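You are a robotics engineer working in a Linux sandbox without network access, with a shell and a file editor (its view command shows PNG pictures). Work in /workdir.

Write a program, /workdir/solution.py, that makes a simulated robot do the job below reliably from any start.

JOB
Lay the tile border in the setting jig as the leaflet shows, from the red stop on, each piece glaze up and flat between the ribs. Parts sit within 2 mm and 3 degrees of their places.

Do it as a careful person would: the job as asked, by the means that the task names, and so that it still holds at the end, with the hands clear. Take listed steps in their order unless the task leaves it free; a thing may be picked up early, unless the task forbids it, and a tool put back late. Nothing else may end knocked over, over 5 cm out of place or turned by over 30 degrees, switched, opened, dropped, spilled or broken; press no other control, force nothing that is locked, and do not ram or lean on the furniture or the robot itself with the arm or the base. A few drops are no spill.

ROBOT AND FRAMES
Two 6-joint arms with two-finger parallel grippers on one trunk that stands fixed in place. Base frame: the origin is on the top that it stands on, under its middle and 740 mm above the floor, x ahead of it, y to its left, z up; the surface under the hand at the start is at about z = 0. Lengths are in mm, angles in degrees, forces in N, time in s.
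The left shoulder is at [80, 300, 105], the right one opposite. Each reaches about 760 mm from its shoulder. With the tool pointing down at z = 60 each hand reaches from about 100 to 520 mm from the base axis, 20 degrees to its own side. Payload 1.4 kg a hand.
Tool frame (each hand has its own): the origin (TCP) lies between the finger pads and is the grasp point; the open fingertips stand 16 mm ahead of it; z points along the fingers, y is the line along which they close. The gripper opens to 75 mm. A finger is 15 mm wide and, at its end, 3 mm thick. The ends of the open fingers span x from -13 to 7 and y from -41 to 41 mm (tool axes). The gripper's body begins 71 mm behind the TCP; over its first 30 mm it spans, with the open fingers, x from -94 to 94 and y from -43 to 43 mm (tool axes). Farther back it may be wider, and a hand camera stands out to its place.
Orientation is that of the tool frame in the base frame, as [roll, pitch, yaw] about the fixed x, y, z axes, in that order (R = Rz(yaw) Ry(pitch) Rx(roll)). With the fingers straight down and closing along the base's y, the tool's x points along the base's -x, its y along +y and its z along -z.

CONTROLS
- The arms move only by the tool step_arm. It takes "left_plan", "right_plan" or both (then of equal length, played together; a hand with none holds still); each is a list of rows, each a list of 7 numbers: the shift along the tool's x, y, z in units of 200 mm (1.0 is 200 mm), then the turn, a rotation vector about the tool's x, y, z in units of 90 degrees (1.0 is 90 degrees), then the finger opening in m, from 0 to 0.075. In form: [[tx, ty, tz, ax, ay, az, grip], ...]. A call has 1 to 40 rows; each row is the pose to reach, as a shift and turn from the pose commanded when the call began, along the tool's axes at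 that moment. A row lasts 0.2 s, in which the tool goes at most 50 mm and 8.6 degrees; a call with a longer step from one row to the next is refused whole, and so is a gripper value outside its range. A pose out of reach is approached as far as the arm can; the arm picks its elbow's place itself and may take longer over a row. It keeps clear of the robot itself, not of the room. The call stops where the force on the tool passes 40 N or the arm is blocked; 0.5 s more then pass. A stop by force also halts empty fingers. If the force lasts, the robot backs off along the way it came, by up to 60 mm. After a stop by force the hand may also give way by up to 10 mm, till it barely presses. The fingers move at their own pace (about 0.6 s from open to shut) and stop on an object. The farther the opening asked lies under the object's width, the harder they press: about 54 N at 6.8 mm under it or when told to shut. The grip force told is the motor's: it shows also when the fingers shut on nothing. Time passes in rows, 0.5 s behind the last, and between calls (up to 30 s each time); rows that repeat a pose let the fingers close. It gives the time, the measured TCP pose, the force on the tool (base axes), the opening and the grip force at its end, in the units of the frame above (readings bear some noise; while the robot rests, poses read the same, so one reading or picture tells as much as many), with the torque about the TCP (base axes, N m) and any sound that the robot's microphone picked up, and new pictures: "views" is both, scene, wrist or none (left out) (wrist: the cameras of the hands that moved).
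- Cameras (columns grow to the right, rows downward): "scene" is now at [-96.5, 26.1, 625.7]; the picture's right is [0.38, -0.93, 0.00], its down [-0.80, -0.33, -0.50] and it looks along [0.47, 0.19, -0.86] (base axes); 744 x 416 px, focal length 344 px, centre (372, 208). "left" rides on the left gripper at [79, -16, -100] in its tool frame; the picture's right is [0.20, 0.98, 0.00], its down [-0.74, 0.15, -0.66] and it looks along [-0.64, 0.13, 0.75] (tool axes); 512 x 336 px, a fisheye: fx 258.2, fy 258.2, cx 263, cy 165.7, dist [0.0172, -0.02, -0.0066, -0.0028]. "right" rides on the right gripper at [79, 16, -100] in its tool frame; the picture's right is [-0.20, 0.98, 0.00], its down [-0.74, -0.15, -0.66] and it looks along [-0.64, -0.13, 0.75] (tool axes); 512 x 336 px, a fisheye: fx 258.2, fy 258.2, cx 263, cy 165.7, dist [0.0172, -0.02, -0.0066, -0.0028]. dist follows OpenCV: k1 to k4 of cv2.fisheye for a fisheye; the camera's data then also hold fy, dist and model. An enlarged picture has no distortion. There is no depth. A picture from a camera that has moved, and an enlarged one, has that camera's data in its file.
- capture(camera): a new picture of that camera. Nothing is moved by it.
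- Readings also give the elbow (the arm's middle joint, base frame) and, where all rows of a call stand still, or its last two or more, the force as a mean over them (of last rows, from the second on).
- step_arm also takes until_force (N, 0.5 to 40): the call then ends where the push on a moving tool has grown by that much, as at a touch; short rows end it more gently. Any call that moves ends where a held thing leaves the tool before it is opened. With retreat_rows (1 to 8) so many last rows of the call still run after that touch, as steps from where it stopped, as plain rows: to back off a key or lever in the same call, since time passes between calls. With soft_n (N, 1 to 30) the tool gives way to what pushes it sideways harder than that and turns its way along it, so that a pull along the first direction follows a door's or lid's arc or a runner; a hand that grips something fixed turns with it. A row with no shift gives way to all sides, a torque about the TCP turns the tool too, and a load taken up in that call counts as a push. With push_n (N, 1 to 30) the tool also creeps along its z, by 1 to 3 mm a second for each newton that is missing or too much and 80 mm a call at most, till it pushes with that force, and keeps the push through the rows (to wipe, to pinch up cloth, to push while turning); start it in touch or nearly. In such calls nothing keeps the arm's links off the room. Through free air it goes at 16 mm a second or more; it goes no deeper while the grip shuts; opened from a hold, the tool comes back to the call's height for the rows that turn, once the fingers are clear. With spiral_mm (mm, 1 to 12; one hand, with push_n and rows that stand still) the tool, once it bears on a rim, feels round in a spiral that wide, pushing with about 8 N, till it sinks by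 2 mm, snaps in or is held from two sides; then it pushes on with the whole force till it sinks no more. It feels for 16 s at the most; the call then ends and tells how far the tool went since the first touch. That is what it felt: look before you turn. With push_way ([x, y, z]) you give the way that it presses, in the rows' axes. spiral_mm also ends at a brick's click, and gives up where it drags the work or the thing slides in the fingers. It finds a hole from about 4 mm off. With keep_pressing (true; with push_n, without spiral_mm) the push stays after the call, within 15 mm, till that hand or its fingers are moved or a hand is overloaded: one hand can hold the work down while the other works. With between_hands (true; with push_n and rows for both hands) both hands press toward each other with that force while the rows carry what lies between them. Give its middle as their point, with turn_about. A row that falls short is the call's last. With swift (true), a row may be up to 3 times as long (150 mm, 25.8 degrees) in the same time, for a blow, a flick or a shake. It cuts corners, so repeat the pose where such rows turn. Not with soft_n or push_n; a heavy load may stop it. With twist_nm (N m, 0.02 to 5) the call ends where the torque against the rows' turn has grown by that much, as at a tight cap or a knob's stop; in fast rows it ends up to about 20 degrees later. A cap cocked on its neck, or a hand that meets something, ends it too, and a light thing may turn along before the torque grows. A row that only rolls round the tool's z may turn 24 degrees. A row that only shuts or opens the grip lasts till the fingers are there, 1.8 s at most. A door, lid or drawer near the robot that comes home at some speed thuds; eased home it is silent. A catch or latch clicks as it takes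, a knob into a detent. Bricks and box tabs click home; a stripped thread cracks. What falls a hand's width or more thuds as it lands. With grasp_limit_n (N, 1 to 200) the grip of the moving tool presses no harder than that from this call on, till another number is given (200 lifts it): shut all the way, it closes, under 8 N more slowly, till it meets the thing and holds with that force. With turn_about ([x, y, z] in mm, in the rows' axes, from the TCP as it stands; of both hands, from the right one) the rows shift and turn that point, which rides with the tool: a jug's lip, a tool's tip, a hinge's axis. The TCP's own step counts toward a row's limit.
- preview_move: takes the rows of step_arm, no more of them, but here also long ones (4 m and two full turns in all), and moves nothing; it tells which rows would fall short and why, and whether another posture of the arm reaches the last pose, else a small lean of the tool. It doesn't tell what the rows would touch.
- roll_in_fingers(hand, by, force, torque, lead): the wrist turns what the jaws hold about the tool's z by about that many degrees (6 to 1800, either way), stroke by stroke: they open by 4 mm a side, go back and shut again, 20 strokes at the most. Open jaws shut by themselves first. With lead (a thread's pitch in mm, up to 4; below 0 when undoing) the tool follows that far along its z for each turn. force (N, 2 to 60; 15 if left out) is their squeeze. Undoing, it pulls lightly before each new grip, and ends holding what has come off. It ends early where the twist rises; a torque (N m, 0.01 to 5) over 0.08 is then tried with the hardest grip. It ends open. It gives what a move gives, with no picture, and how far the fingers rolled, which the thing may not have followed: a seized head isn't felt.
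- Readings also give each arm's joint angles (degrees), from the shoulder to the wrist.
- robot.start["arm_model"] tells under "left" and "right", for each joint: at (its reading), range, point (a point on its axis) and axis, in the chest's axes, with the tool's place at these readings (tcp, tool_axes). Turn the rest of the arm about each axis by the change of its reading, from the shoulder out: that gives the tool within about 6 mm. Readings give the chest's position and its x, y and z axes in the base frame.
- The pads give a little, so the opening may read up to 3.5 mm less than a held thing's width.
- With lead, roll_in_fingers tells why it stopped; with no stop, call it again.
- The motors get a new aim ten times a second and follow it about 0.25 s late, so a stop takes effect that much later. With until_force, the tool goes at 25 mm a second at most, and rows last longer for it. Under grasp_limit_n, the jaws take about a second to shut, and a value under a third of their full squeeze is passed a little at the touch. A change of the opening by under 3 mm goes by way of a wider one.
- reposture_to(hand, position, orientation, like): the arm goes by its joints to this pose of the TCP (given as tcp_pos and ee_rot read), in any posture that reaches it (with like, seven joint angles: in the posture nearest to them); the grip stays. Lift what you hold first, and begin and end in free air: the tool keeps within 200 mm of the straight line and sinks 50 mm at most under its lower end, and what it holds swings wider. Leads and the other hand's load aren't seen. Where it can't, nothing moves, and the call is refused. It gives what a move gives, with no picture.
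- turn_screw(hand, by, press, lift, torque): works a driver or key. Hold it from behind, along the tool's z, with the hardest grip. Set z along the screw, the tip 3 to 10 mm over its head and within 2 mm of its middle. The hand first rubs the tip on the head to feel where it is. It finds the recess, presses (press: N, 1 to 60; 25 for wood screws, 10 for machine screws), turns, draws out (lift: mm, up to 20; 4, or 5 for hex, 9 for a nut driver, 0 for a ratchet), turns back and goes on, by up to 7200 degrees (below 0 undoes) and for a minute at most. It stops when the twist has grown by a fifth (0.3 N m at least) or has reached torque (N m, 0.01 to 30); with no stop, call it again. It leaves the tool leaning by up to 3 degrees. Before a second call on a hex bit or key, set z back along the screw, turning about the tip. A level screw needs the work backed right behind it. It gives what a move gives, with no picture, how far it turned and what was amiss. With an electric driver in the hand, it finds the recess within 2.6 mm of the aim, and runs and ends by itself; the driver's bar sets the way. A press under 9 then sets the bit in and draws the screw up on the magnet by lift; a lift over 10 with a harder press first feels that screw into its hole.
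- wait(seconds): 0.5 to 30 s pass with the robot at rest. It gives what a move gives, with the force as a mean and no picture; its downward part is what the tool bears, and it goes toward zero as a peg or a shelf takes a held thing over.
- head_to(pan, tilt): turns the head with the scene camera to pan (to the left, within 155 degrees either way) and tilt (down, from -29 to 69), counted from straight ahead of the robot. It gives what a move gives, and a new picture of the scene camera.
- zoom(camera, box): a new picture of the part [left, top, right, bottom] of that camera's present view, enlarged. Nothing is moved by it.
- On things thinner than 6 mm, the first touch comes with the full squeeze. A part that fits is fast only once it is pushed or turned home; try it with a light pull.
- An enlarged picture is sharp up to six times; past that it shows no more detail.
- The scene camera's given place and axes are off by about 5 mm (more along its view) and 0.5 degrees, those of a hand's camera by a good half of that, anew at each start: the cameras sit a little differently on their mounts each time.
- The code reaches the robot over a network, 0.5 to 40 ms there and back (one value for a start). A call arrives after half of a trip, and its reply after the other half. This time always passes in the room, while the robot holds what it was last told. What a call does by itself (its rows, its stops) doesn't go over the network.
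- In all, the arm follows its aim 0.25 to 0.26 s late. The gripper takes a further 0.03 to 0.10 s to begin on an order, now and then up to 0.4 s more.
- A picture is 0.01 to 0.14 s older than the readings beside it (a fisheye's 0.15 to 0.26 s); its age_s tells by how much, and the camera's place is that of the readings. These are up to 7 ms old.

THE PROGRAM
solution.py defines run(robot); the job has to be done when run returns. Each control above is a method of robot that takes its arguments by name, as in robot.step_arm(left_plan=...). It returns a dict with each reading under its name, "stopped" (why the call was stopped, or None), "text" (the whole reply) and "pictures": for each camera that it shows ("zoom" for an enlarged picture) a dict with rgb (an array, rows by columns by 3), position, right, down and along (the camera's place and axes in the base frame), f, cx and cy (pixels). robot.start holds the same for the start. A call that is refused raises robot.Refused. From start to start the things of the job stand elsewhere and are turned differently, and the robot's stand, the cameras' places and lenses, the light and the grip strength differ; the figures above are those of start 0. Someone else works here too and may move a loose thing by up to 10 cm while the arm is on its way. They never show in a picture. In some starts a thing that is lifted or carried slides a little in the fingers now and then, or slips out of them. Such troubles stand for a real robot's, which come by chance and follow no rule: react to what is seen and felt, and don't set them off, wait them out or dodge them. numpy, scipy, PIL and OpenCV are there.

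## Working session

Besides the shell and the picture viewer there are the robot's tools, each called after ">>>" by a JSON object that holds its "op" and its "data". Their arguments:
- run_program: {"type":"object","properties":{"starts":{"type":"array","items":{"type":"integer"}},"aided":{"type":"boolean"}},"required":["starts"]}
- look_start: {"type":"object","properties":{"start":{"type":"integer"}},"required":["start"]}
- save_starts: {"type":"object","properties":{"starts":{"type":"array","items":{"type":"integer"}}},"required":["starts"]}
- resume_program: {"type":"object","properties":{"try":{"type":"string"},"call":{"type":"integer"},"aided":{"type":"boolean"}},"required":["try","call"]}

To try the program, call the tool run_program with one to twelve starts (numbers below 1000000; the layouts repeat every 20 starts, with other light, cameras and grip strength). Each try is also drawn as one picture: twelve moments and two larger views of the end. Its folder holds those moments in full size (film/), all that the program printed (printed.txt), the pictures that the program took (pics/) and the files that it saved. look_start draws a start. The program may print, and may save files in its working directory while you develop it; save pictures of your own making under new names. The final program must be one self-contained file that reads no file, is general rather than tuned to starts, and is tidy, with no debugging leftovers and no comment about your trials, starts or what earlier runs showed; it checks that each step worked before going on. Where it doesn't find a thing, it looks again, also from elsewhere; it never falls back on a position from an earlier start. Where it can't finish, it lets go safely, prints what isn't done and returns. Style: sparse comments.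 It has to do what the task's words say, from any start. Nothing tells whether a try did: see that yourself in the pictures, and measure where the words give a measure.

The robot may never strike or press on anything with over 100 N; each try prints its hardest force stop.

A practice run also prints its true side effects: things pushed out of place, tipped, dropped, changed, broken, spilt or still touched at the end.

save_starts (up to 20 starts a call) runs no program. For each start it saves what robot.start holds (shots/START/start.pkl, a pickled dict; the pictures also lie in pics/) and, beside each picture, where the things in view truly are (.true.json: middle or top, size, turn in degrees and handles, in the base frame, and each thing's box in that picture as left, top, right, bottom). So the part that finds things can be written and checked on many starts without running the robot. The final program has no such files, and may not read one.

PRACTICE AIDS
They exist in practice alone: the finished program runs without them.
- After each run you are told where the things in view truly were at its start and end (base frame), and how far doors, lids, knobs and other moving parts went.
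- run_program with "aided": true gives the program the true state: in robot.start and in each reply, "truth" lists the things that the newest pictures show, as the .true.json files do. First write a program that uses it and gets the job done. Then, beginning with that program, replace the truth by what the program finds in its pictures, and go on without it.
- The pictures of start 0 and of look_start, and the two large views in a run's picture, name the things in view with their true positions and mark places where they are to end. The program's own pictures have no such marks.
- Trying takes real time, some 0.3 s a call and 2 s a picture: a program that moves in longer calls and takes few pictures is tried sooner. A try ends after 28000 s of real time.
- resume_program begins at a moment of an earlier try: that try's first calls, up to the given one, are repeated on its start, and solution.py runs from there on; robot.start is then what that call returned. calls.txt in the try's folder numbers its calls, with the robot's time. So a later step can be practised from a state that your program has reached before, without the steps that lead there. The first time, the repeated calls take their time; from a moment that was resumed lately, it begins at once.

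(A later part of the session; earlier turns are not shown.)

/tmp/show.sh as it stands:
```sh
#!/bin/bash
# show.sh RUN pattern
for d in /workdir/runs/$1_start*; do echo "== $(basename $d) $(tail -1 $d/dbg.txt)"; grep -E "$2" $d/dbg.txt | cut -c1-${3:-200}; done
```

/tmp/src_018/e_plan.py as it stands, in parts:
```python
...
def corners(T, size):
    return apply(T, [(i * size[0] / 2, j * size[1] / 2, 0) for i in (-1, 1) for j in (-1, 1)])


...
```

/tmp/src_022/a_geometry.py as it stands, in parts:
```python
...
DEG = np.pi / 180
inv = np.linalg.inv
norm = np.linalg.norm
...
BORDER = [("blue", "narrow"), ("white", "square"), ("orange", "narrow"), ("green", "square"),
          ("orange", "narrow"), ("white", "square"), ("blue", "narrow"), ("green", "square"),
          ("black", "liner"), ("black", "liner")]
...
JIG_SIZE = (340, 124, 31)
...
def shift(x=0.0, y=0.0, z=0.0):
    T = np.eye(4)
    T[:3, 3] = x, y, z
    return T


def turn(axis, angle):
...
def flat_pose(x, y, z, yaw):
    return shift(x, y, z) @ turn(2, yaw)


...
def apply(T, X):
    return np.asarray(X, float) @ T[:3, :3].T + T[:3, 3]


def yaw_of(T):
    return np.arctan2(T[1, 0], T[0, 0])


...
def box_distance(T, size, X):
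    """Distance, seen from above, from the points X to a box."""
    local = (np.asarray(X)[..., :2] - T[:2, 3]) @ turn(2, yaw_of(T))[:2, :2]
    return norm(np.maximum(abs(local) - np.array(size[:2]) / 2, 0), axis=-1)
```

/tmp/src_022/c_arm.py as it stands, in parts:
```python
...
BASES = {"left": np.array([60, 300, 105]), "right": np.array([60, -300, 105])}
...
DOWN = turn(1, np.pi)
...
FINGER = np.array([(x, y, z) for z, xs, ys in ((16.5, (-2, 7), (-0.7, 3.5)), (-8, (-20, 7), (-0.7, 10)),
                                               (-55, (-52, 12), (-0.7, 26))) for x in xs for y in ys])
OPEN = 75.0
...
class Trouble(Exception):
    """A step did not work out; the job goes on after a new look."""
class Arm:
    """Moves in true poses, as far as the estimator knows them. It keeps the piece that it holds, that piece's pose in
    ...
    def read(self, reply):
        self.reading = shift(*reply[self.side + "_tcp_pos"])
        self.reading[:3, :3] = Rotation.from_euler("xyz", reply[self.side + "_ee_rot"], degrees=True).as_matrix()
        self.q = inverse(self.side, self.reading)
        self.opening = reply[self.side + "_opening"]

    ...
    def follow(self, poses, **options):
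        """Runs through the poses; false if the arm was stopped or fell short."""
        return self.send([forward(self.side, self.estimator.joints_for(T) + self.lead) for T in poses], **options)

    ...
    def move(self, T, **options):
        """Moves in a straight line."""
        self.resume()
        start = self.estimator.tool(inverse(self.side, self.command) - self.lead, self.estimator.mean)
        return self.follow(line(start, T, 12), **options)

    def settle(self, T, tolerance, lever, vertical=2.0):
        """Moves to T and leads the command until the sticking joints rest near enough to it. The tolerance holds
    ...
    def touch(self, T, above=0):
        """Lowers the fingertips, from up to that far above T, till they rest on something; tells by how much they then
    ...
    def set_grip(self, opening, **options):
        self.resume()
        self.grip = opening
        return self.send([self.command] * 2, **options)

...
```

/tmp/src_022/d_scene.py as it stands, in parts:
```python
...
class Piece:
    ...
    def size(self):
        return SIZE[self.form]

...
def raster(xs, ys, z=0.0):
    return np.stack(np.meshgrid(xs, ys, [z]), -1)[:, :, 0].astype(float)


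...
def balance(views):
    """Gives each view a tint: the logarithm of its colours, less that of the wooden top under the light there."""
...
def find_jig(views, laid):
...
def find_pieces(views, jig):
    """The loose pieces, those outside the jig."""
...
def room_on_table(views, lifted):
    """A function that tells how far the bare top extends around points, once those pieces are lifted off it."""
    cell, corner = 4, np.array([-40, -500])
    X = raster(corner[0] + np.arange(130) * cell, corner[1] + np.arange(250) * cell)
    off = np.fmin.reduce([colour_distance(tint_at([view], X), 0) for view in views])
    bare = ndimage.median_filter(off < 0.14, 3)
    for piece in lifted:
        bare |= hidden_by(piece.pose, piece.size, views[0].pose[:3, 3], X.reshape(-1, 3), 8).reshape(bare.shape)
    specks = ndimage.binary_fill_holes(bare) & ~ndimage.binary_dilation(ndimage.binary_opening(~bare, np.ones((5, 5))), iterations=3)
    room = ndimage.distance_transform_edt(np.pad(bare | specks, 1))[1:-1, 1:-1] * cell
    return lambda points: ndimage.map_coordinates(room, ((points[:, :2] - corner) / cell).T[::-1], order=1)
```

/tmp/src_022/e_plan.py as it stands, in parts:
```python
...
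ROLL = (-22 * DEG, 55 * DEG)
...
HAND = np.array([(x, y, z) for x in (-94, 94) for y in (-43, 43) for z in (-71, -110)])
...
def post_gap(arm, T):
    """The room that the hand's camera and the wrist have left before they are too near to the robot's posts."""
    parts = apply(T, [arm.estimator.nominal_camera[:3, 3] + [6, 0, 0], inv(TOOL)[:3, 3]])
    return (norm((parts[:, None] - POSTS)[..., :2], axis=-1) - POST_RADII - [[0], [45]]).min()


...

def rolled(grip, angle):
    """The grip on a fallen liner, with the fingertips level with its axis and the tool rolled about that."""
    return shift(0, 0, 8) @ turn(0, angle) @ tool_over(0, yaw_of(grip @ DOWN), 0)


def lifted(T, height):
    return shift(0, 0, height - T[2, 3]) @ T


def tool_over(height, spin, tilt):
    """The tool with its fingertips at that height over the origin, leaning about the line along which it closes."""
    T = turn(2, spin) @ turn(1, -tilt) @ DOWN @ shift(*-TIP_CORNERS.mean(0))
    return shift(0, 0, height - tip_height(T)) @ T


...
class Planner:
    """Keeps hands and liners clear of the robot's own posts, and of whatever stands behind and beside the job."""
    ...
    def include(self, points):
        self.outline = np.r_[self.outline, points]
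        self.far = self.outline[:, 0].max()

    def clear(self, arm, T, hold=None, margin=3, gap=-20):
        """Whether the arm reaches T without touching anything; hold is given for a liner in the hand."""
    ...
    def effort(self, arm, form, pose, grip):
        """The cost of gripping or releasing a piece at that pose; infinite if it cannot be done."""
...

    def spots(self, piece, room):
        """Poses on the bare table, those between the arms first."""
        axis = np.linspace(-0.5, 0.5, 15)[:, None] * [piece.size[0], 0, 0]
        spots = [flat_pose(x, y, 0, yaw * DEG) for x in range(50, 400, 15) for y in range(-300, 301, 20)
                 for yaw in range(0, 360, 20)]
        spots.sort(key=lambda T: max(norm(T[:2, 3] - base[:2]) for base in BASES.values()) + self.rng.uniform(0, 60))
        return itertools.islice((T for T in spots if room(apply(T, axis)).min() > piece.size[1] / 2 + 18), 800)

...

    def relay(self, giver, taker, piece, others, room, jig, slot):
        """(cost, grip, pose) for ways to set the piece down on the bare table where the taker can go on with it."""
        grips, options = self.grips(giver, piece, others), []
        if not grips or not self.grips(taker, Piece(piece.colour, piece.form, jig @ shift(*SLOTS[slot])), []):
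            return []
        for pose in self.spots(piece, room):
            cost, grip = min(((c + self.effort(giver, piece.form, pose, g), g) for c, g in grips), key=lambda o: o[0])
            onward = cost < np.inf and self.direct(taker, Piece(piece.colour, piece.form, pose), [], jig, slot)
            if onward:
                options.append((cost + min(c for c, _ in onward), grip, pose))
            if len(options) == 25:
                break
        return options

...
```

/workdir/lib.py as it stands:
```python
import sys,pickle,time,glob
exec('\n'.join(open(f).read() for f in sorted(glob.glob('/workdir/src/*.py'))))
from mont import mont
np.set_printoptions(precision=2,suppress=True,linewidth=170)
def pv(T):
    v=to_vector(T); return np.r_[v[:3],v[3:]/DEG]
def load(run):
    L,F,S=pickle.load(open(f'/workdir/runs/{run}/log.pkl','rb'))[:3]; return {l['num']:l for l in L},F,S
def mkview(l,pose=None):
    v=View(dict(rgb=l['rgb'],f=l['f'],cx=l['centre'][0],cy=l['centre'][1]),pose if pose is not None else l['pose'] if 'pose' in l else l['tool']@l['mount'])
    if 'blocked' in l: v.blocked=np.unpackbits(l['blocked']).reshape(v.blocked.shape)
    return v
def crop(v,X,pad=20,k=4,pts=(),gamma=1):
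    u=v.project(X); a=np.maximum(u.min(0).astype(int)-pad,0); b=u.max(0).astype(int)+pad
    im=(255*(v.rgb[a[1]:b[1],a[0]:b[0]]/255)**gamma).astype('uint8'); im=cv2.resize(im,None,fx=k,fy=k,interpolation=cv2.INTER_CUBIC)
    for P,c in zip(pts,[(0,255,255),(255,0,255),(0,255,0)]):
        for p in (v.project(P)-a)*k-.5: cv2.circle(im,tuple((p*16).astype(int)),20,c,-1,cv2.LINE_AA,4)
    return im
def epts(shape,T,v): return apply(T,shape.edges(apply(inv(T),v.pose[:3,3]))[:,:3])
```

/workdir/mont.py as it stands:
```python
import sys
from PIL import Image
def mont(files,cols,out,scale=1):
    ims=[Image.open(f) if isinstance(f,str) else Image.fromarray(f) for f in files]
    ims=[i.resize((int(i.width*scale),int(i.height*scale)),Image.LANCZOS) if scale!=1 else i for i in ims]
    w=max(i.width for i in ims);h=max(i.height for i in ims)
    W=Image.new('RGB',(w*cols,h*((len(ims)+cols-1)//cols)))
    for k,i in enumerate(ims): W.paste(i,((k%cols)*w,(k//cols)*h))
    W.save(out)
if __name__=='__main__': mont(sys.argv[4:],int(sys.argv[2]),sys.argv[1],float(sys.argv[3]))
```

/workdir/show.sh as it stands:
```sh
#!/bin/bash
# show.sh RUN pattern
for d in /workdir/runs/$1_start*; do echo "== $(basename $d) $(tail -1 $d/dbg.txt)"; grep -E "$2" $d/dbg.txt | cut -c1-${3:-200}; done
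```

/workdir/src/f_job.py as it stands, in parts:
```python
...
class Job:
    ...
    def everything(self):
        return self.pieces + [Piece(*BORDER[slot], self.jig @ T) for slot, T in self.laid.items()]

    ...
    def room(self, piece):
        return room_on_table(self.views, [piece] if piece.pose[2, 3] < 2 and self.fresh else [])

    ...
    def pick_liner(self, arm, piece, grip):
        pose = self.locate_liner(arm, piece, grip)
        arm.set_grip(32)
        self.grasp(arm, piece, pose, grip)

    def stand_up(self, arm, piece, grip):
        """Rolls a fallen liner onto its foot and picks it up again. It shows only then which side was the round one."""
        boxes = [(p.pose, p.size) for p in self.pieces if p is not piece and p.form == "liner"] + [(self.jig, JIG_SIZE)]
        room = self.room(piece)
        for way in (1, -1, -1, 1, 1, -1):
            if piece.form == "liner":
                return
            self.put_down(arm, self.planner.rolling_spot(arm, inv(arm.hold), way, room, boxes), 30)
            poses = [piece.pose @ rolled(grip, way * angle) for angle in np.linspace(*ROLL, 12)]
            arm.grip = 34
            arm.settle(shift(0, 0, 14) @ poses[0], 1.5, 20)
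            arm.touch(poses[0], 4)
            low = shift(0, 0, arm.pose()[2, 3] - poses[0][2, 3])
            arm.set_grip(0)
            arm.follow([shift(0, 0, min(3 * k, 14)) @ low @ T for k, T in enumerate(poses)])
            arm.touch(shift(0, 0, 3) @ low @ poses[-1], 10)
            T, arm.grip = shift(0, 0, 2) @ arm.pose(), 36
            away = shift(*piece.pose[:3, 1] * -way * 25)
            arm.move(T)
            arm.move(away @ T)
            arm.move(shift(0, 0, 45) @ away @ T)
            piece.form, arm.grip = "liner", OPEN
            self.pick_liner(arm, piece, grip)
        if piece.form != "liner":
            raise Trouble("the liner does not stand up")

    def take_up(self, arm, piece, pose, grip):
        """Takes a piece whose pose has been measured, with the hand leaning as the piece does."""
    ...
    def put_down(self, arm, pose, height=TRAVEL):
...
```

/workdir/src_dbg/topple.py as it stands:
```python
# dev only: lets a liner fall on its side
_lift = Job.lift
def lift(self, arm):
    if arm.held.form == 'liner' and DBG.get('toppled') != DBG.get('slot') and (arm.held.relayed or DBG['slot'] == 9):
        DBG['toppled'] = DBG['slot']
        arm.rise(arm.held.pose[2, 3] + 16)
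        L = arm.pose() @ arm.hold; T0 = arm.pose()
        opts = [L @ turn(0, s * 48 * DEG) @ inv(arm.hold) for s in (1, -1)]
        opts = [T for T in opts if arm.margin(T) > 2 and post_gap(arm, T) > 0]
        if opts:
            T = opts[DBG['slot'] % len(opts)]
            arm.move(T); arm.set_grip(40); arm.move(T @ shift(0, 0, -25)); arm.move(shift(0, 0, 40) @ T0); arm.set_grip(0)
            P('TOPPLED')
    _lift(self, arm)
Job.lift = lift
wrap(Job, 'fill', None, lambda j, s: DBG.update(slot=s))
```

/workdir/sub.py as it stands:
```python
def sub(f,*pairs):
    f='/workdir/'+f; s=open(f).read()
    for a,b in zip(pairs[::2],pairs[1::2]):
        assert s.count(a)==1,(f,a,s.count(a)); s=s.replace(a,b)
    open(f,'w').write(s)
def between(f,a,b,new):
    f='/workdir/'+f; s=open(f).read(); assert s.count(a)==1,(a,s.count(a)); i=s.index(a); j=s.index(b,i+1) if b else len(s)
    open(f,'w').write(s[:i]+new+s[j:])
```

```bash
cd /workdir && ./show.sh 023 "TROUBLE|PICK|STOPPED|TEXT|INSERT|FEEL|ODD|SLID|grasped|SOUND|TOPPLED|STANDUP|LOCATE|PUT" 170 | sed 's/TRUE black pencil liner/T/; s/  */ /g' | awk '/== /{n=0} n++<34'
```

```text
== 023_start12 [648] calls 319 looks 24 real 845 cpu 104
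[152] PICK call 55 right black liner [ 368.14 -329.39 0. ] spin 180 tilt 0 relay [140. -20.]
[176] LOCATE [ 363.51 -331.86 -0.71 0. 0. 176.12] rough [ 363.47 -332.58 0. ] T [363.0, -328.0, 11.0] yaw 177.0 tilt 0 z [0.0, 22
[182] grasped 15.2 liner hold [-0.14 0. 0.1 0. -0.23 0. ]
[182] PUT call 70 [140. -20. 0.]
[203] PICK call 80 left black liner [144.23 -15.72 0. ] spin 0 tilt 8 
[239] LOCATE [155.18 -16.72 0.94 0. 0. -79.8 ] rough [154.49 -16.84 0. ] T [144.0, -27.0, 11.0] yaw -80.0 tilt 0 z [0.0, 22.0]
[246] grasped 15.4 liner hold [ 0.07 0. -0.05 0. 0.22 0. ]
[260] TOPPLED
[263] TROUBLE the black liner is not in the fingers call 110 pic 14
[280] PICK call 121 left black liner [153.26 -27.19 0. ] spin 180 tilt 8 
[317] LOCATE [161.92 -28.6 1.02 0. 0. 100.1 ] rough [163.32 -28.35 0. ] T [149.0, -28.0, 11.0] yaw -80.0 tilt 0 z [0.0, 22.0]
[327] grasped 15.6 liner hold [-0.42 -0. 1.27 0. 0.08 0. ]
[358] INSERT True (1,) [ 0.54 0.12 1.2 0.19 2.29 -0.19] [-0. -0.1 0. 0. -0.2 -0.1]
[380] FEEL ends [-0.05 0.04] y -0.08 T [0.01 0.29] z[22.0, 44.0] mid 0.0 tilt 0
[395] PICK call 189 right black liner [ 368.32 -174.91 4. ] spin 0 tilt 0 relay [110. 0.]
[430] LOCATE [ 363.59 -175.48 3.21 0. 0. 0.63] rough [ 363.62 -178.26 4. ] T [364.0, -175.0, 15.0] yaw 1.0 tilt 0 z [4.0, 26.0
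[438] grasped 15.7 liner hold [-0.87 0. 0.42 0. -0.2 0. ]
[438] PUT call 205 [110. 0. 0.]
[452] TOPPLED
[455] TROUBLE the black liner is not in the fingers call 215 pic 19
[468] PICK call 225 right black liner [ 369.54 -176.53 4. ] spin 0 tilt 0 relay [125. 0.]
[506] LOCATE [ 364.74 -177.51 2.86 0. 0. 1.02] rough [ 364.79 -179.83 4. ] T [365.0, -177.0, 15.0] yaw 1.0 tilt 0 z [4.0, 26.0
[513] grasped 15.7 liner hold [-0.06 0. -0.02 0. -0.1 0. ]
[513] PUT call 241 [125. 0. 0.]
[534] PICK call 251 left black liner [128.94 1.58 0. ] spin 180 tilt 8 
[570] LOCATE [139.19 0.06 1.11 0. 0. 99.76] rough [139.19 0.06 0. ] T [128.0, -7.0, 11.0] yaw 100.0 tilt 0 z [0.0, 22.0]
[578] grasped 15.5 liner hold [-0.5 -0. -0.6 0. -0.12 0. ]
[613] INSERT True (1,) [0.68 0.24 3.23 0.13 1.3 0.24] [ 0. -0.2 -0. 0. -0.4 -0.3]
[636] FEEL ends [0.17 0.21] y -0.22 T [0.93 0.06] z[22.0, 44.0] mid 0.0 tilt 0
== 023_start19 [968] calls 547 looks 25 real 1285 cpu 181
[155] PICK call 53 right black liner [ 311.11 -197.05 4. ] spin 0 tilt 8 
[175] LOCATE [ 310.96 -205.35 3.7 0. 0. 3.22] rough [ 310.18 -192.46 4. ] T [333.0, -201.0, 15.0] yaw 3.0 tilt 0 z [4.0, 26.0
[181] grasped 15.7 liner hold [0.44 0. 0.21 0. 0.25 0. ]
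[216] INSERT True (-1,) [ 0.71 0.75 4.35 0.18 -2.93 -0.21] [-0. 0.1 -0.1 -0. 0.6 0.3]
[238] FEEL ends [-0.31 -0.04] y 0.35 T [-0.39 0.39] z[22.0, 44.0] mid 0.0 tilt 0
[238] PICK call 112 right black liner [ 300.04 -405.7 0. ] spin 180 tilt 8 
[254] LOCATE [ 296.36 -410.91 0.41 0. 0. 159.86] rough [ 299.62 -401.8 0. ] T [313.0, -409.0, 11.0] yaw -20.0 tilt 0 z [0.0, 22
[262] grasped 15.7 liner hold [-0.39 0. 0.13 0. -0.07 -0. ]
[277] TOPPLED
[279] TROUBLE the black liner is not in the fingers call 137 pic 18
[290] ODD black pencil liner [308.0, -432.0, 8.0] yaw -19.0 tilt 90 [0.0, 16.0]
[290] PICK call 147 right black liner [ 296.76 -428.57 0. ] spin 180 tilt 8 
[319] LOCATE [ 293.65 -433.34 -5.34 0. 0. 161.56] rough [ 296.52 -424.68 0. ] T [308.0, -432.0, 8.0] yaw -19.0 tilt 90 z [0.0, 16
[326] grasped 21.4 fallen liner hold [ 1.6 -0. -6.13 -0. 0.05 0. ]
[326] STANDUP call 164
[326] TROUBLE there is no room to stand the liner up call 164 pic 19
[326] PUT call 164 [ 293.81 -433.43 0.77]
[355] ODD black pencil liner [308.0, -431.0, 8.0] yaw -19.0 tilt 90 [0.0, 16.0]
[355] PICK call 185 right ASKEW black liner [ 296.33 -428.56 0. ] spin 180 tilt 0 relay [245. -20.]
[474] LOCATE [ 293.12 -432.76 -6.51 -0.1 0.02 161.71] rough [ 295.88 -424.38 0. ] T [308.0, -431.0, 8.0] yaw -19.0 tilt 90 z [0.0, 16
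[480] grasped 22.0 fallen liner hold [ 0.42 0. -5.95 0. 0.13 0. ]
[480] STANDUP call 267
[480] TROUBLE there is no room to stand the liner up call 267 pic 20
[480] PUT call 267 [ 292.7 -432.73 -0.92]
[509] ODD black pencil liner [308.0, -431.0, 8.0] yaw -19.0 tilt 90 [0.0, 16.0]
[509] PICK call 287 right ASKEW black liner [ 297.29 -429.26 0. ] spin 180 tilt 0 relay [245. -20.]
[628] LOCATE [ 293.9 -430.47 -6.4 -0.12 0.02 161.82] rough [ 295.75 -424.81 0. ] T [308.0, -431.0, 8.0] yaw -19.0 tilt 90 z [0.0, 16
[635] grasped 21.4 fallen liner hold [ 0.46 0. -5.41 0. -0.11 0. ]
[635] STANDUP call 368
[635] TROUBLE there is no room to stand the liner up call 368 pic 21
[635] PUT call 368 [ 293.9 -430.48 -0.29]
[665] ODD black pencil liner [310.0, -429.0, 8.0] yaw -19.0 tilt 90 [0.0, 16.0]
[665] PICK call 389 right black liner [ 299.41 -427.03 0. ] spin 180 tilt 0 relay [245. -20.]
== 023_start6 [426] calls 234 looks 22 real 599 cpu 59
[124] PICK call 47 right black liner [ 364.87 -560.06 4. ] spin 0 tilt 8 
[139] LOCATE [ 361.81 -557.69 5.03 0. 0. 5.25] rough [ 361.93 -558.98 4. ] T [367.0, -557.0, 15.0] yaw 5.0 tilt 0 z [4.0, 26.0
[146] grasped 15.5 liner hold [-0.42 0. 0.51 0. 0.07 0. ]
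[178] INSERT True (-1,) [-0.08 0.95 1.92 -0.44 -1.6 -0.1 ] [-0. -0.1 0.2 0. 1.5 0.1]
[202] FEEL ends [ 0.53 -0.53] y 0.09 T [ 0.08 -0.5 ] z[22.0, 44.0] mid 0.0 tilt 0
[202] PICK call 102 right black liner [ 370.04 -614.39 4. ] spin 0 tilt 8 
[218] LOCATE [ 366.83 -611.52 4.99 0. 0. 5.32] rough [ 367.02 -613.59 4. ] T [372.0, -611.0, 15.0] yaw 5.0 tilt 0 z [4.0, 26.0
[224] grasped 15.8 liner hold [-0.32 0. 0.21 0. -0.05 0. ]
[239] TOPPLED
[239] TROUBLE the black liner is not in the fingers call 126 pic 17
[252] ODD black pencil liner [370.0, -592.0, 12.0] yaw 5.0 tilt 90 [4.0, 20.0]
[252] PICK call 136 right black liner [ 365.94 -595.93 4. ] spin 0 tilt 8 
[287] LOCATE [ 363.18 -591.58 -0.93 0. 0. 4.91] rough [ 363.44 -594.65 4. ] T [370.0, -592.0, 12.0] yaw 5.0 tilt 90 z [4.0, 20.
[294] grasped 21.7 fallen liner hold [-0.23 0. -5.23 0. 0.08 0. ]
[294] STANDUP call 152
[294] PUT call 152 [125. 20. 0.]
[342] TEXT 178 ['right hand out of reach, approached as far as the arm can: row 2 (row 2: joint 4 at its end (1 is at the shoulder); short by 13.0 mm and 0.0 degrees)']
[354] LOCATE [128.78 20.83 3.15 0. 0. 80.01] rough [124.83 21.52 0. ] T [136.0, 19.0, 11.0] yaw 80.0 tilt 0 z [0.0, 22.0]
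[360] grasped 15.4 liner hold [0.05 0. 0.82 0. 0.08 0. ]
[396] INSERT True (-1,) [-0.28 0.36 3.4 0.26 -2. -0.08] [ 0. -0.1 -0.1 0. -0.2 0.2]
[417] FEEL ends [-0.27 -1.13] y -0.62 T [ 0.15 -0.47] z[22.0, 44.0] mid 0.0 tilt 0
== 023_start8 [561] calls 268 looks 23 real 758 cpu 88
[154] PICK call 55 right black liner [ 372.18 -207.13 4. ] spin 0 tilt 8 relay [170. 0.]
[178] LOCATE [ 378.78 -212.01 4.67 0. 0. 2.04] rough [ 378.51 -202.59 4. ] T [382.0, -214.0, 15.0] yaw 2.0 tilt 0 z [4.0, 26.0
[186] grasped 15.6 liner hold [ 0.05 0. -0.54 0. -0.09 0. ]
[186] PUT call 69 [170. 0. 0.]
[207] PICK call 81 left black liner [163.48 -3.79 0. ] spin 180 tilt 0 
[243] LOCATE [162.42 -5.06 -0.83 0. 0. 59.1 ] rough [165.4 -6.79 0. ] T [174.0, 0.0, 11.0] yaw 60.0 tilt 0 z [0.0, 22.0]
[250] grasped 15.7 liner hold [-0.42 0. -0.12 0. 0.12 0. ]
[281] INSERT True (1,) [-0.11 0.12 2.43 -0.08 2.4 -0. ] [-0. -0.3 0.1 0. -0.3 -0.2]
[303] FEEL ends [-0.56 -0.2 ] y -0.21 T [ 0.86 -0.03] z[22.0, 44.0] mid 0.0 tilt 0
[319] PICK call 150 right black liner [ 371.25 -153.43 4. ] spin 0 tilt 8 relay [155. 20.]
[357] LOCATE [ 377.42 -156.17 4.48 0. 0. 2.32] rough [ 377.21 -148.85 4. ] T [380.0, -160.0, 15.0] yaw 2.0 tilt 0 z [4.0, 26.0
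[364] grasped 15.4 liner hold [ 0.22 0. 0.2 0. -0.02 0. ]
[364] PUT call 164 [155. 20. 0.]
[379] TOPPLED
[379] TROUBLE the black liner is not in the fingers call 172 pic 18
[393] PICK call 182 right black liner [ 372.13 -153.54 4. ] spin 0 tilt 8 relay [155. 0.]
[427] LOCATE [ 377.96 -155.54 4.39 0. 0. 2.62] rough [ 377.74 -148.8 4. ] T [381.0, -160.0, 15.0] yaw 2.0 tilt 0 z [4.0, 26.0
[434] grasped 15.6 liner hold [-0.4 0. 0.35 0. -0.02 0. ]
[434] PUT call 196 [155. 0. 0.]
[455] PICK call 208 left black liner [149.69 -4.11 0. ] spin 180 tilt 8 
[492] LOCATE [146.15 -4.55 -0.69 0. 0. 58.65] rough [150.84 -7.27 0. ] T [159.0, 0.0, 11.0] yaw 59.0 tilt 0 z [0.0, 22.0]
[498] grasped 15.8 liner hold [-0.62 -0. -0.14 0. 0.09 0. ]
[527] INSERT True (1,) [0.18 0.04 2.08 0.37 2.68 0.09] [ 0. -0.4 0. 0.1 -0.1 -0.1]
[549] FEEL ends [-0.39 0.01] y -0.94 T [ 0.11 -0.23] z[22.0, 44.0] mid 0.0 tilt 0
```

View /workdir/runs/023_start6/film.png

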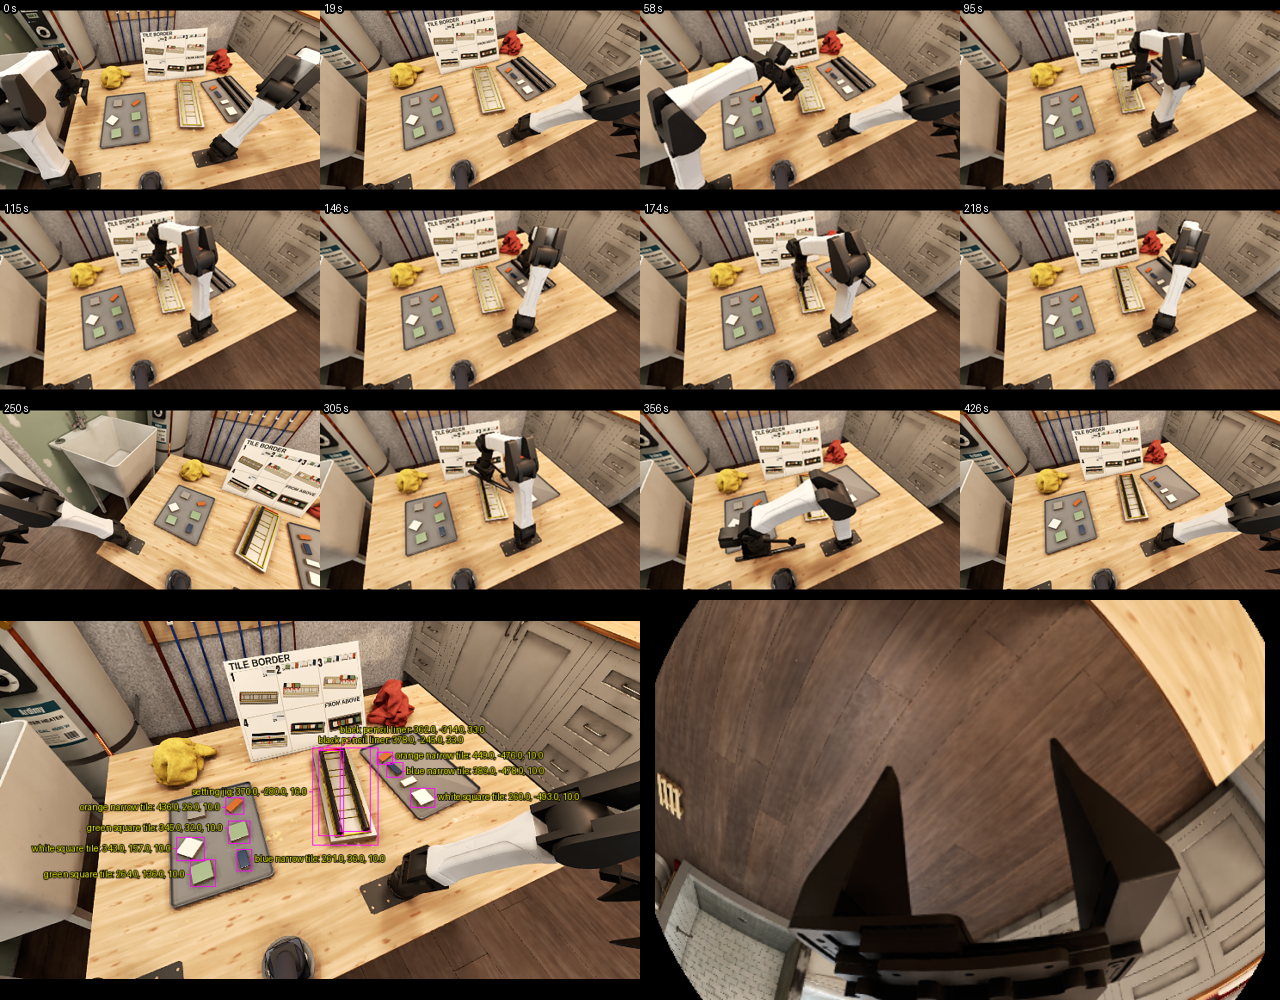

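```bash
cd /workdir && grep -B8 "INSERT" runs/023_start19/dbg.txt | cut -c1-170 | sed 's/  */ /g'; grep -A32 STANDUP runs/023_start6/dbg.txt | cut -c1-170 | sed 's/  */ /g'; sed -n '160,182p' runs/023_start6/calls.txt | cut -c1-150
```

```text
[209] mv True cmd [-153. -35. -2. 154.6 -35. 14.1] is [-149.5 -33.2 -2.8 157.9 -33.1 16.3] F [ 1.5 1.2 -0.1]
[210] mv True cmd [-158. -35. -2. 149.6 -35. 14.1] is [-154. -33.9 -2.5 153.4 -33.7 16.2] F [ 1.6 1.4 -1.1]
[212] mv True cmd [-163. -35. -2. 144.6 -35. 14.1] is [-159.3 -33.6 -2.8 148.1 -33.4 16. ] F [ 2.3 0.4 -1.5]
[213] mv True cmd [-168. -35. -2. 139.6 -35. 14.1] is [-164.1 -33.4 -3. 143.3 -32.8 16. ] F [ 1.2 1.2 -0.9]
[214] mv True cmd [-173. -35. -2. 134.6 -35. 14.1] is [-166.8 -33.5 -3.4 140.5 -33.5 17.3] F [ 2.3 1.1 -1.1]
[215] mv True cmd [-178. -35. -2. 129.6 -35. 14.1] is [-167.2 -32.9 -4.3 139.8 -33.9 19.8] F [ 3.2 1.3 -0.6]
[215] slide True 11
[216] mv True cmd [-157. -35. -1. 150.9 -35. 6.9] is [-153.1 -33.7 -3.5 154.5 -34.9 12.2] F [-0.7 -0.9 -2.9]
[216] INSERT True (-1,) [ 0.71 0.75 4.35 0.18 -2.93 -0.21] [-0. 0.1 -0.1 -0. 0.6 0.3]
[294] STANDUP call 152
[294] PUT call 152 [125. 20. 0.]
[300] settle True 2 [ 0.79 1.48 1.86 -0.4 0.38 -0.01]
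[316] mv True cmd [ 293.4 -84. -10.2 309.6 -391.5 -10.2] is [ 293.3 -86.1 -10.1 310.2 -393.6 -6.3] F [-0.3 0.2 -1.4]
[317] mv True cmd [ 293.4 -84. -10.2 309.6 -391.5 -10.2] is [ 293.2 -84.1 -11. 309.9 -391.7 -10.5] F [-0.6 -0.1 -1.5]
[317] settle True 2 [-0.04 0.01 0.56 -0.16 -0.1 -0.07]
[319] mv True cmd [ 293.4 -84. -23.9 309.6 -391.5 -23.9] is [ 293.8 -85.5 -22.3 310.6 -393. -19.1] F [-0.7 -0.3 0.5]
[320] mv True cmd [ 293.4 -84. -25.2 309.6 -391.5 -25.2] is [ 293.6 -85.5 -22.2 310.3 -393. -19.1] F [ 0.7 -0.4 1. ]
[321] mv True cmd [ 293.4 -84. -26.7 309.6 -391.5 -26.7] is [ 293.7 -85.4 -22.3 310.4 -393. -19.2] F [-0.8 -0.6 1.9]
[321] sink 3 [-1.57 0.42 -2.2 -0.04 -0.58 -0.07]
[326] settle True 1 [ 0.16 -0.36 -0.57 -0.36 0.03 0.26]
[328] touch 2.6 2 tipz 10.6
[339] touch 1.5 5 tipz 15.1
[342] TEXT 178 ['right hand out of reach, approached as far as the arm can: row 2 (row 2: joint 4 at its end (1 is at the shoulder); short by 13.0 mm and 0.0 degrees)']
[346] fit#19 liner sup 0.98/41 [-0. -4.01 -0.55 0.01 0.35 -0.07]
[346] fit#19 fallen liner sup 0.70/44 [ 0. -1.33 -0.53 0. 0. 0.02]
[349] tv True cmd 34.0 is 33.0 Fz 1.0
[349] settle True 1 [-1.02 -0.44 1.18 0.15 0.22 0.14]
[351] tv True cmd 26.0 is 27.3 Fz 0.9
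[352] tv True cmd 23.0 is 25.3 Fz 1.4
[353] tv True cmd 20.0 is 25.1 Fz 2.9
[353] touch 9.1 3 tipz 25.1
[354] tv True cmd 33.1 is 30.2 Fz -0.6
[354] LOCATE [128.78 20.83 3.15 0. 0. 80.01] rough [124.83 21.52 0. ] TRUE black pencil liner [136.0, 19.0, 11.0] yaw 80.0 tilt 0 z [0.0, 22.0]
[359] settle True 2 [-0.01 0.4 -0.52 0.16 -0.08 0.14]
[360] grasped 15.4 liner hold [0.05 0. 0.82 0. 0.08 0. ]
[364] settle True 2 [1. 0.16 2.09 0.21 0.4 0.1 ]
[372] fit#20 jig sup 0.93/57 [-0.22 1.17 0.64 -0.03 0.11 -0.12]
[372] fit#20 liner sup 1.00/17 [ 0. 0.11 0. -0.02 0.27 0.01]
[372] fit#20 liner sup 1.00/17 [ 0. 0.12 -0.03 -0.02 0.75 -0.06]
[372] inspect [ 0.25 1.66 34.21 0.03 0.3 0.28] tips 10.3 [ 0. 0.1 0. -0. 0.3 0. ] TRUE black pencil liner [ 0.15 -0.47] z[52.0, 79.0] mid 33.0 tilt 1
[377] settle True 3 [ 0.23 0.33 0.43 -0.17 0.07 -0.1 ]
[377] fit#21 jig sup 0.87/61 [-0.07 -0.22 0.48 -0.03 0.07 -0.03]
160 317.1 s step_arm
161 318.6 s step_arm
162 319.8 s step_arm
163 320.9 s step_arm
164 322.4 s step_arm
165 323.9 s step_arm
166 325.8 s step_arm
167 327.3 s step_arm
168 328.4 s step_arm
169 330.0 s step_arm
170 333.3 s step_arm
171 334.4 s step_arm
172 335.5 s step_arm
173 336.7 s step_arm
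174 337.8 s step_arm
175 338.9 s step_arm
176 340.0 s step_arm
177 341.5 s step_arm
178 342.5 s step_arm
179 343.2 s reposture_to
180 346.5 s step_arm
181 346.5 s zoom
182 348.3 s step_arm
```

```bash
cd /workdir && python - <<'P'
from sub import *
f='src/e_plan.py'
between(f,"def rolled(grip, angle):","def lifted(",'''def rolling(pose, grip, way):
    """Tool poses that roll a fallen liner that way about its axis, and two that draw the hand away from it."""
    level = tool_over(0, yaw_of(grip @ DOWN), 0)
    poses = [pose @ shift(0, 0, 8) @ turn(0, way * angle) @ level for angle in np.linspace(*ROLL, 12)]
    return poses, [shift(*pose[:3, 1] * -way * 25 + [0, 0, up]) @ poses[-1] for up in (6, 36)]


''')
between(f,"    def spots(self","    def relay(self",'''    def spots(self, piece, room, arms):
        """Poses on the bare table, those handiest for these arms first."""
        axis = np.linspace(-0.5, 0.5, 15)[:, None] * [piece.size[0], 0, 0]
        spots = [flat_pose(x, y, 0, yaw * DEG) for x in range(50, 400, 15) for y in range(-560, 561, 20)
                 for yaw in range(0, 360, 20)]
        spots.sort(key=lambda T: max(abs(norm(T[:2, 3] - BASES[arm.side][:2]) - 290) for arm in arms)
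                   + self.rng.uniform(0, 60))
        return itertools.islice((T for T in spots if room(apply(T, axis)).min() > piece.size[1] / 2 + 18), 800)

    def rolling_spot(self, arm, grip, way, room, boxes):
        """Where the held liner can be set down and rolled that way, with the leaning hand clear of everything."""
        body = np.vstack([HAND * [share, 1, 1] for share in np.linspace(-1, 1, 9)]
                         + [(FINGER + [0, 18, 0]) * [1, sign, 1] for sign in (-1, 1)])
        options = []
        for pose in self.spots(arm.held, room, [arm]):
            roll, away = rolling(pose, grip, way)
            X, poses = np.vstack([apply(T, body) for T in (roll[-1], away[0])]), roll[::3] + roll[-1:] + away
            if (room(X[X[:, 2] < 27]).min() > 10 and all(box_distance(*box, X[X[:, 2] < 55]).min() > 15 for box in boxes)
                    and all(self.clear(arm, T, margin=4) for T in poses)):
                options.append((self.effort(arm, arm.held.form, pose, grip) + 25 / min(map(arm.margin, poses)), pose))
            if len(options) == 40:
                break
        cost, pose = min(options, key=lambda option: option[0], default=(np.inf, None))
        if cost == np.inf:
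            raise Trouble("there is no room to stand the liner up")
        return pose

''')
sub(f,"for pose in self.spots(piece, room):","for pose in self.spots(piece, room, [giver, taker]):")
f='src/d_scene.py'
sub(f,"cell, corner = 4, np.array([-40, -500])","cell, corner = 4, np.array([-40, -640])","np.arange(250) * cell","np.arange(320) * cell")
f='src/f_job.py'
between(f,"            poses = [piece.pose @ rolled","            piece.form, arm.grip = \"liner\", OPEN",'''            roll, away = rolling(piece.pose, grip, way)
            arm.grip = 34
            arm.settle(shift(0, 0, 14) @ roll[0], 1.5, 20)
            arm.touch(roll[0], 4)
            low = shift(0, 0, arm.pose()[2, 3] - roll[0][2, 3])
            arm.set_grip(0)
            arm.follow([shift(0, 0, min(3 * k, 14)) @ low @ T for k, T in enumerate(roll)])
            arm.touch(shift(0, 0, 3) @ low @ roll[-1], 10)
            low, arm.grip = shift(0, 0, arm.pose()[2, 3] - roll[-1][2, 3] - 4), 36
            for T in [shift(0, 0, 6) @ roll[-1]] + away:
                arm.move(low @ T)
''')
sub('src_dbg/topple.py',"48 * DEG","62 * DEG","arm.held.pose[2, 3] + 16","arm.held.pose[2, 3] + 22")
P
cat > t_roll.py <<'P'
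exec(open('/workdir/lib.py').read())
import json
class R: pass
seen=set()
for run in sorted(glob.glob('runs/02[0-3]_start*'),reverse=True):
    s=int(run.split('start')[1])
    if s in seen or (sys.argv[1:] and str(s) not in sys.argv[1:]): continue
    seen.add(s); t0=time.time()
    r=R(); r.start=pickle.load(open(f'shots/{s}/start.pkl','rb'))
    S=pickle.load(open(run+'/log.pkl','rb'))[2]; n=5 if int(run[5:8])>20 else 4
    V=[mkview(l) for l in S[:n]]; balance(V); J=find_jig(V,{}); P=find_pieces(V,J)
    A=[Arm(r,side) for side in BASES]; pl=Planner(); pl.include(np.vstack([corners(p.pose,p.size) for p in P if p.kind in BORDER]+[corners(J,JIG_SIZE)]))
    L=[p for p in P if p.form=='liner']; room=room_on_table(V,[]); out=[]
    for a in A:
        a.held=Piece('black','fallen liner',L[0].pose)
        for way in (1,-1):
            try: T=pl.rolling_spot(a,tool_over(9.5,0,8*DEG),way,room,[(p.pose,p.size) for p in L]+[(J,JIG_SIZE)]); out.append(f'{a.side[0]}{way}:({T[0,3]:.0f},{T[1,3]:.0f},{yaw_of(T)/DEG:.0f})')
            except Trouble: out.append(f'{a.side[0]}{way}:NONE')
    print(s,n,'%.0fs'%(time.time()-t0),*out,flush=True)
P
(timeout 560 python t_roll.py 19 17 7 6 12 > /tmp/o1 2>&1 & timeout 560 python t_roll.py 13 8 10 15 11 > /tmp/o2 2>&1; wait; cat /tmp/o1 /tmp/o2)
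```

```text
6 5 31s l1:NONE l-1:(290,260,0) r1:NONE r-1:NONE
19 5 21s l1:NONE l-1:NONE r1:NONE r-1:NONE
12 5 24s l1:NONE l-1:NONE r1:NONE r-1:NONE
7 5 34s l1:NONE l-1:NONE r1:NONE r-1:NONE
17 5 23s l1:NONE l-1:NONE r1:NONE r-1:NONE
8 5 32s l1:(230,160,-80) l-1:NONE r1:NONE r-1:(185,40,80)
15 5 23s l1:(230,160,-80) l-1:NONE r1:NONE r-1:NONE
13 5 23s l1:NONE l-1:NONE r1:(290,-280,0) r-1:NONE
10 5 34s l1:(200,80,-120) l-1:NONE r1:NONE r-1:(185,40,80)
11 4 20s l1:(230,160,-80) l-1:NONE r1:NONE r-1:NONE
```

```bash
cd /workdir && cat > t_roll2.py <<'P'
exec(open('/workdir/lib.py').read())
from collections import Counter
from PIL import Image
class R: pass
ims=[]
for run in ['022_start12','022_start19','023_start6','022_start7']:
    s=int(run.split('start')[1])
    r=R(); r.start=pickle.load(open(f'shots/{s}/start.pkl','rb'))
    S=load(run)[2]
    V=[mkview(l) for l in S[:5]]; balance(V); J=find_jig(V,{}); P=find_pieces(V,J)
    A=[Arm(r,side) for side in BASES]; pl=Planner(); pl.include(np.vstack([corners(p.pose,p.size) for p in P if p.kind in BORDER]+[corners(J,JIG_SIZE)]))
    L=[p for p in P if p.form=='liner']; room=room_on_table(V,L); grip=tool_over(9.5,0,8*DEG)
    X=raster(np.arange(500,-40,-2),np.arange(640,-640,-2)).transpose(1,0,2); ims.append(np.clip(room(X.reshape(-1,3)).reshape(X.shape[:2])*4,0,255).astype('uint8')); ims[-1][ims[-1]==0]=0; ims[-1][ims[-1]>0]|=32
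    body = np.vstack([HAND * [share, 1, 1] for share in np.linspace(-1, 1, 9)]+ [(FINGER + [0, 18, 0]) * [1, sign, 1] for sign in (-1, 1)])
    a=A[1]; p=Piece('black','fallen liner',L[0].pose)
    for way in (1,-1):
        C=Counter()
        for pose in pl.spots(p,room,[a]):
            roll, away = rolling(pose, grip, way)
            X, poses = np.vstack([apply(T, body) for T in (roll[-1], away[0])]), roll[::3] + roll[-1:] + away
            C[('room'*int(room(X[X[:, 2] < 27]).min()<=10),'jig'*int(box_distance(J,JIG_SIZE,X[X[:,2]<55]).min()<15),'margin'*int(min(map(a.margin,poses))<4),'post'*int(min(post_gap(a,T) for T in poses)<4),'effort'*int(pl.effort(a,p.form,pose,grip)==np.inf))]+=1
        print(run,way,[(' '.join(k).strip(),v) for k,v in C.most_common(8)])
roll,away=rolling(shift(),grip,1); X=apply(roll[-1],body); print(X[X[:,2]<40].round())
Image.fromarray(np.vstack([np.hstack(ims[:2]),np.hstack(ims[2:])])).save('v/room.png')
P
python t_roll2.py
```

```text
022_start12 1 [('room  margin post effort', 106), ('room  margin', 40), ('room  margin post', 32), ('room jig margin', 27), ('room', 24), ('room jig margin  effort', 10), ('margin', 9), ('room   post', 7)]
022_start12 -1 [('room  margin post effort', 69), ('room  margin post', 43), ('room   post', 41), ('room  margin  effort', 39), ('room jig margin', 35), ('room  margin', 18), ('room jig margin post effort', 9), ('margin', 7)]
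022_start19 1 [('room  margin  effort', 13), ('room  margin', 9), ('room jig margin  effort', 6), ('room  margin post effort', 4), ('room jig margin post', 2), ('margin  effort', 1), ('room jig margin post effort', 1)]
022_start19 -1 [('room  margin  effort', 15), ('room', 8), ('room jig margin  effort', 6), ('room jig margin post effort', 3), ('room   post', 2), ('', 1), ('room  margin post effort', 1)]
023_start6 1 [('room  margin  effort', 41), ('room jig', 39), ('room  margin post effort', 23), ('room  margin post', 12), ('room  margin', 9), ('room jig  post', 9), ('room jig margin post effort', 2), ('margin  effort', 2)]
023_start6 -1 [('room  margin', 48), ('room jig margin  effort', 21), ('room jig margin post effort', 20), ('room  margin post effort', 13), ('room  margin  effort', 12), ('room jig margin post', 9), ('room   post', 6), ('room  margin post', 6)]
022_start7 1 [('room  margin post effort', 41), ('room jig margin post effort', 21), ('room jig margin', 9), ('room jig margin post', 8), ('room  margin  effort', 4), ('room jig', 2), ('room', 2), ('room   post', 1)]
022_start7 -1 [('room jig margin post effort', 28), ('room  margin post effort', 22), ('room  margin post', 18), ('room jig margin  effort', 12), ('room  margin  effort', 3), ('room  margin', 3), ('room   post', 2), ('room', 1)]
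[[-92. -96.  23.]
 [ 96. -96.  23.]
 [-68. -96.  23.]
 [ 73. -96.  23.]
 [-45. -96.  23.]
 [ 49. -96.  23.]
 [-21. -96.  23.]
 [ 26. -96.  23.]
 [  2. -96.  23.]
 [  2. -96.  23.]
 [ 26. -96.  23.]
 [-21. -96.  23.]
 [ 49. -96.  23.]
 [-45. -96.  23.]
 [ 73. -96.  23.]
 [-68. -96.  23.]
 [ 96. -96.  23.]
 [-92. -96.  23.]
 [  4. -10.  -6.]
 [  4. -12. -10.]
 [ -4. -10.  -6.]
 [ -4. -12. -10.]
 [ 22. -30.   8.]
 [ 22. -36.  -1.]
 [ -5. -30.   8.]
 [ -5. -36.  -1.]
 [ 54. -68.  35.]
 [ 54. -84.  13.]
 [-10. -68.  35.]
 [-10. -84.  13.]
 [  4.  10.  22.]
 [  4.  12.  26.]
 [ -4.  10.  22.]
 [ -4.  12.  26.]
 [ 22. -10.  36.]
 [ -5. -10.  36.]]
```

View /workdir/v/room.png

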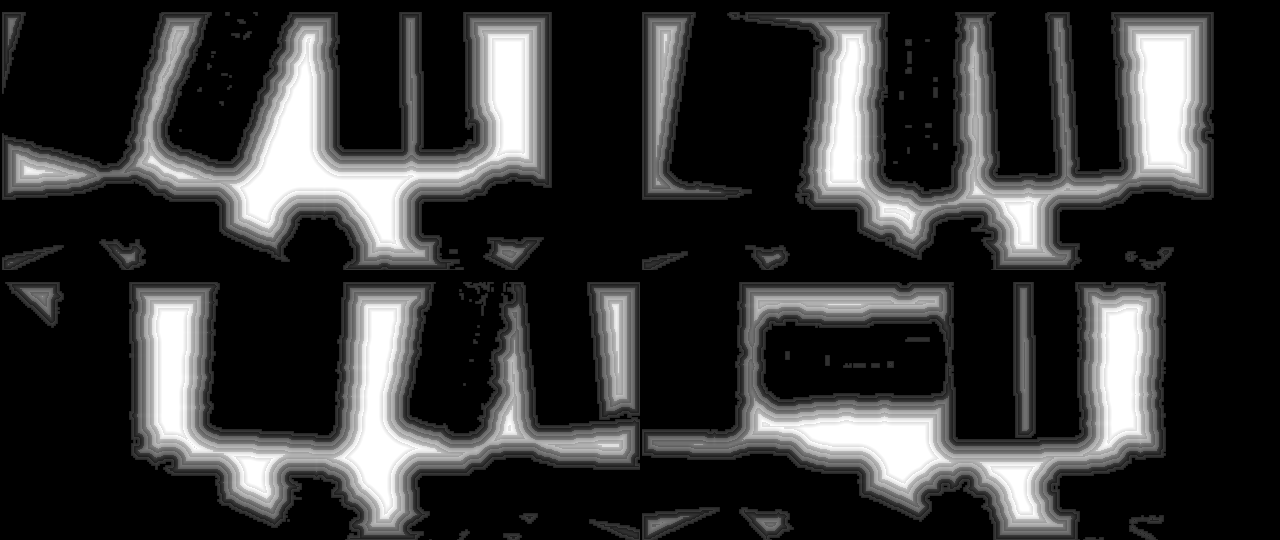

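```bash
cd /workdir && python - <<'P'
from sub import *
f='src/e_plan.py'
between(f,"def rolling(pose, grip, way):","def lifted(",'''def rolling(pose, grip, way):
    """Tool poses that roll a fallen liner that way about its axis, and one that draws the fingers back from it."""
    level = tool_over(0, yaw_of(grip @ DOWN), 0)
    poses = [pose @ shift(0, 0, 8) @ turn(0, way * angle) @ level for angle in np.linspace(*ROLL, 12)]
    return poses, poses[-1] @ shift(0, 0, -48)


''')
between(f,"    def rolling_spot(self","    def relay(self",'''    def rolling_spot(self, arm, grip, ways, room, boxes):
        """The first of these ways for which there is room to roll the held liner, and the pose to set it down in."""
        body = np.vstack([HAND * [share, 1, 1] for share in np.linspace(-1, 1, 9)]
                         + [(FINGER + [0, 18, 0]) * [1, sign, 1] for sign in (-1, 1)])
        for way in ways:
            options = []
            for pose in self.spots(arm.held, room, [arm]):
                roll, away = rolling(pose, grip, way)
                X, poses = apply(roll[-1], body), roll[::3] + [roll[-1], away]
                if (all(box_distance(T, size, X[X[:, 2] < T[2, 3] + size[2] + 6]).min() > 15 for T, size in boxes)
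                        and all(self.clear(arm, T) for T in poses)):
                    cramped = 12 * (room(X[X[:, 2] < 16]).min() < 5) + 25 / min(map(arm.margin, poses))
                    options.append((self.effort(arm, arm.held.form, pose, grip) + cramped, pose))
            cost, pose = min(options, key=lambda option: option[0], default=(np.inf, None))
            if cost < np.inf:
                return way, pose
        raise Trouble("there is no room to stand the liner up")

''')
f='src/f_job.py'
sub(f,"""            self.put_down(arm, self.planner.rolling_spot(arm, inv(arm.hold), way, room, boxes), 30)
""","""            way, spot = self.planner.rolling_spot(arm, inv(arm.hold), (way, -way), room, boxes)
            self.put_down(arm, spot, 30)
""","""            low, arm.grip = shift(0, 0, arm.pose()[2, 3] - roll[-1][2, 3] - 4), 36
            for T in [shift(0, 0, 6) @ roll[-1]] + away:
                arm.move(low @ T)
""","""            low, arm.grip = shift(0, 0, arm.pose()[2, 3] - roll[-1][2, 3] + 2), 36
            arm.move(low @ roll[-1])
            arm.move(low @ away)
""",
"""        boxes = [(p.pose, p.size) for p in self.pieces if p is not piece and p.form == "liner"] + [(self.jig, JIG_SIZE)]
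        room = self.room(piece)
        for way in (1, -1, -1, 1, 1, -1):
            if piece.form == "liner":
                return
""","""        boxes = [(p.pose, p.size) for p in self.pieces if p is not piece and p.form == "liner"] + [(self.jig, JIG_SIZE)]
        room = self.room(piece)
        for way in (1, -1, -1, 1, 1, -1):
""",
"""            self.pick_liner(arm, piece, grip)
        if piece.form != "liner":
            raise Trouble("the liner does not stand up")
""","""            self.pick_liner(arm, piece, grip)
            if piece.form == "liner":
                return
        raise Trouble("the liner does not stand up")
""",
"""            self.pick_liner(arm, piece, grip)
            self.stand_up(arm, piece, grip)
""","""            self.pick_liner(arm, piece, grip)
            if piece.form == "fallen liner":
                self.stand_up(arm, piece, grip)
""")
sub('t_roll.py',"T=pl.rolling_spot(a,tool_over(9.5,0,8*DEG),way,room,","_,T=pl.rolling_spot(a,tool_over(9.5,0,8*DEG),(way,),room,","room=room_on_table(V,[])","room=room_on_table(V,[p for p in L if p.pose[2,3]<2])","for p in L]+[(J","for p in L if p.pose[2,3]>2]+[(J")
P
(timeout 560 python t_roll.py 19 17 7 6 12 > /tmp/o1 2>&1 & timeout 560 python t_roll.py 13 8 10 15 11 > /tmp/o2 2>&1; wait; cat /tmp/o1 /tmp/o2)
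```

```text
6 5 18s l1:NONE l-1:(290,260,0) r1:NONE r-1:NONE
19 5 21s l1:NONE l-1:(290,200,0) r1:NONE r-1:(290,-460,0)
12 5 31s l1:NONE l-1:(185,-20,40) r1:(110,-20,60) r-1:NONE
7 5 24s l1:NONE l-1:NONE r1:(290,-280,0) r-1:(305,-320,20)
17 5 19s l1:NONE l-1:(290,300,0) r1:(275,-320,-20) r-1:(290,-320,0)
8 5 21s l1:(230,160,-80) l-1:NONE r1:(110,-20,60) r-1:(305,-360,20)
15 5 31s l1:(230,160,-80) l-1:NONE r1:(110,-20,60) r-1:NONE
13 5 27s l1:NONE l-1:NONE r1:(290,-280,0) r-1:NONE
10 5 25s l1:(185,80,-120) l-1:NONE r1:(110,-20,60) r-1:NONE
11 4 16s l1:(230,160,-80) l-1:NONE r1:(305,-360,-20) r-1:(200,60,80)
```

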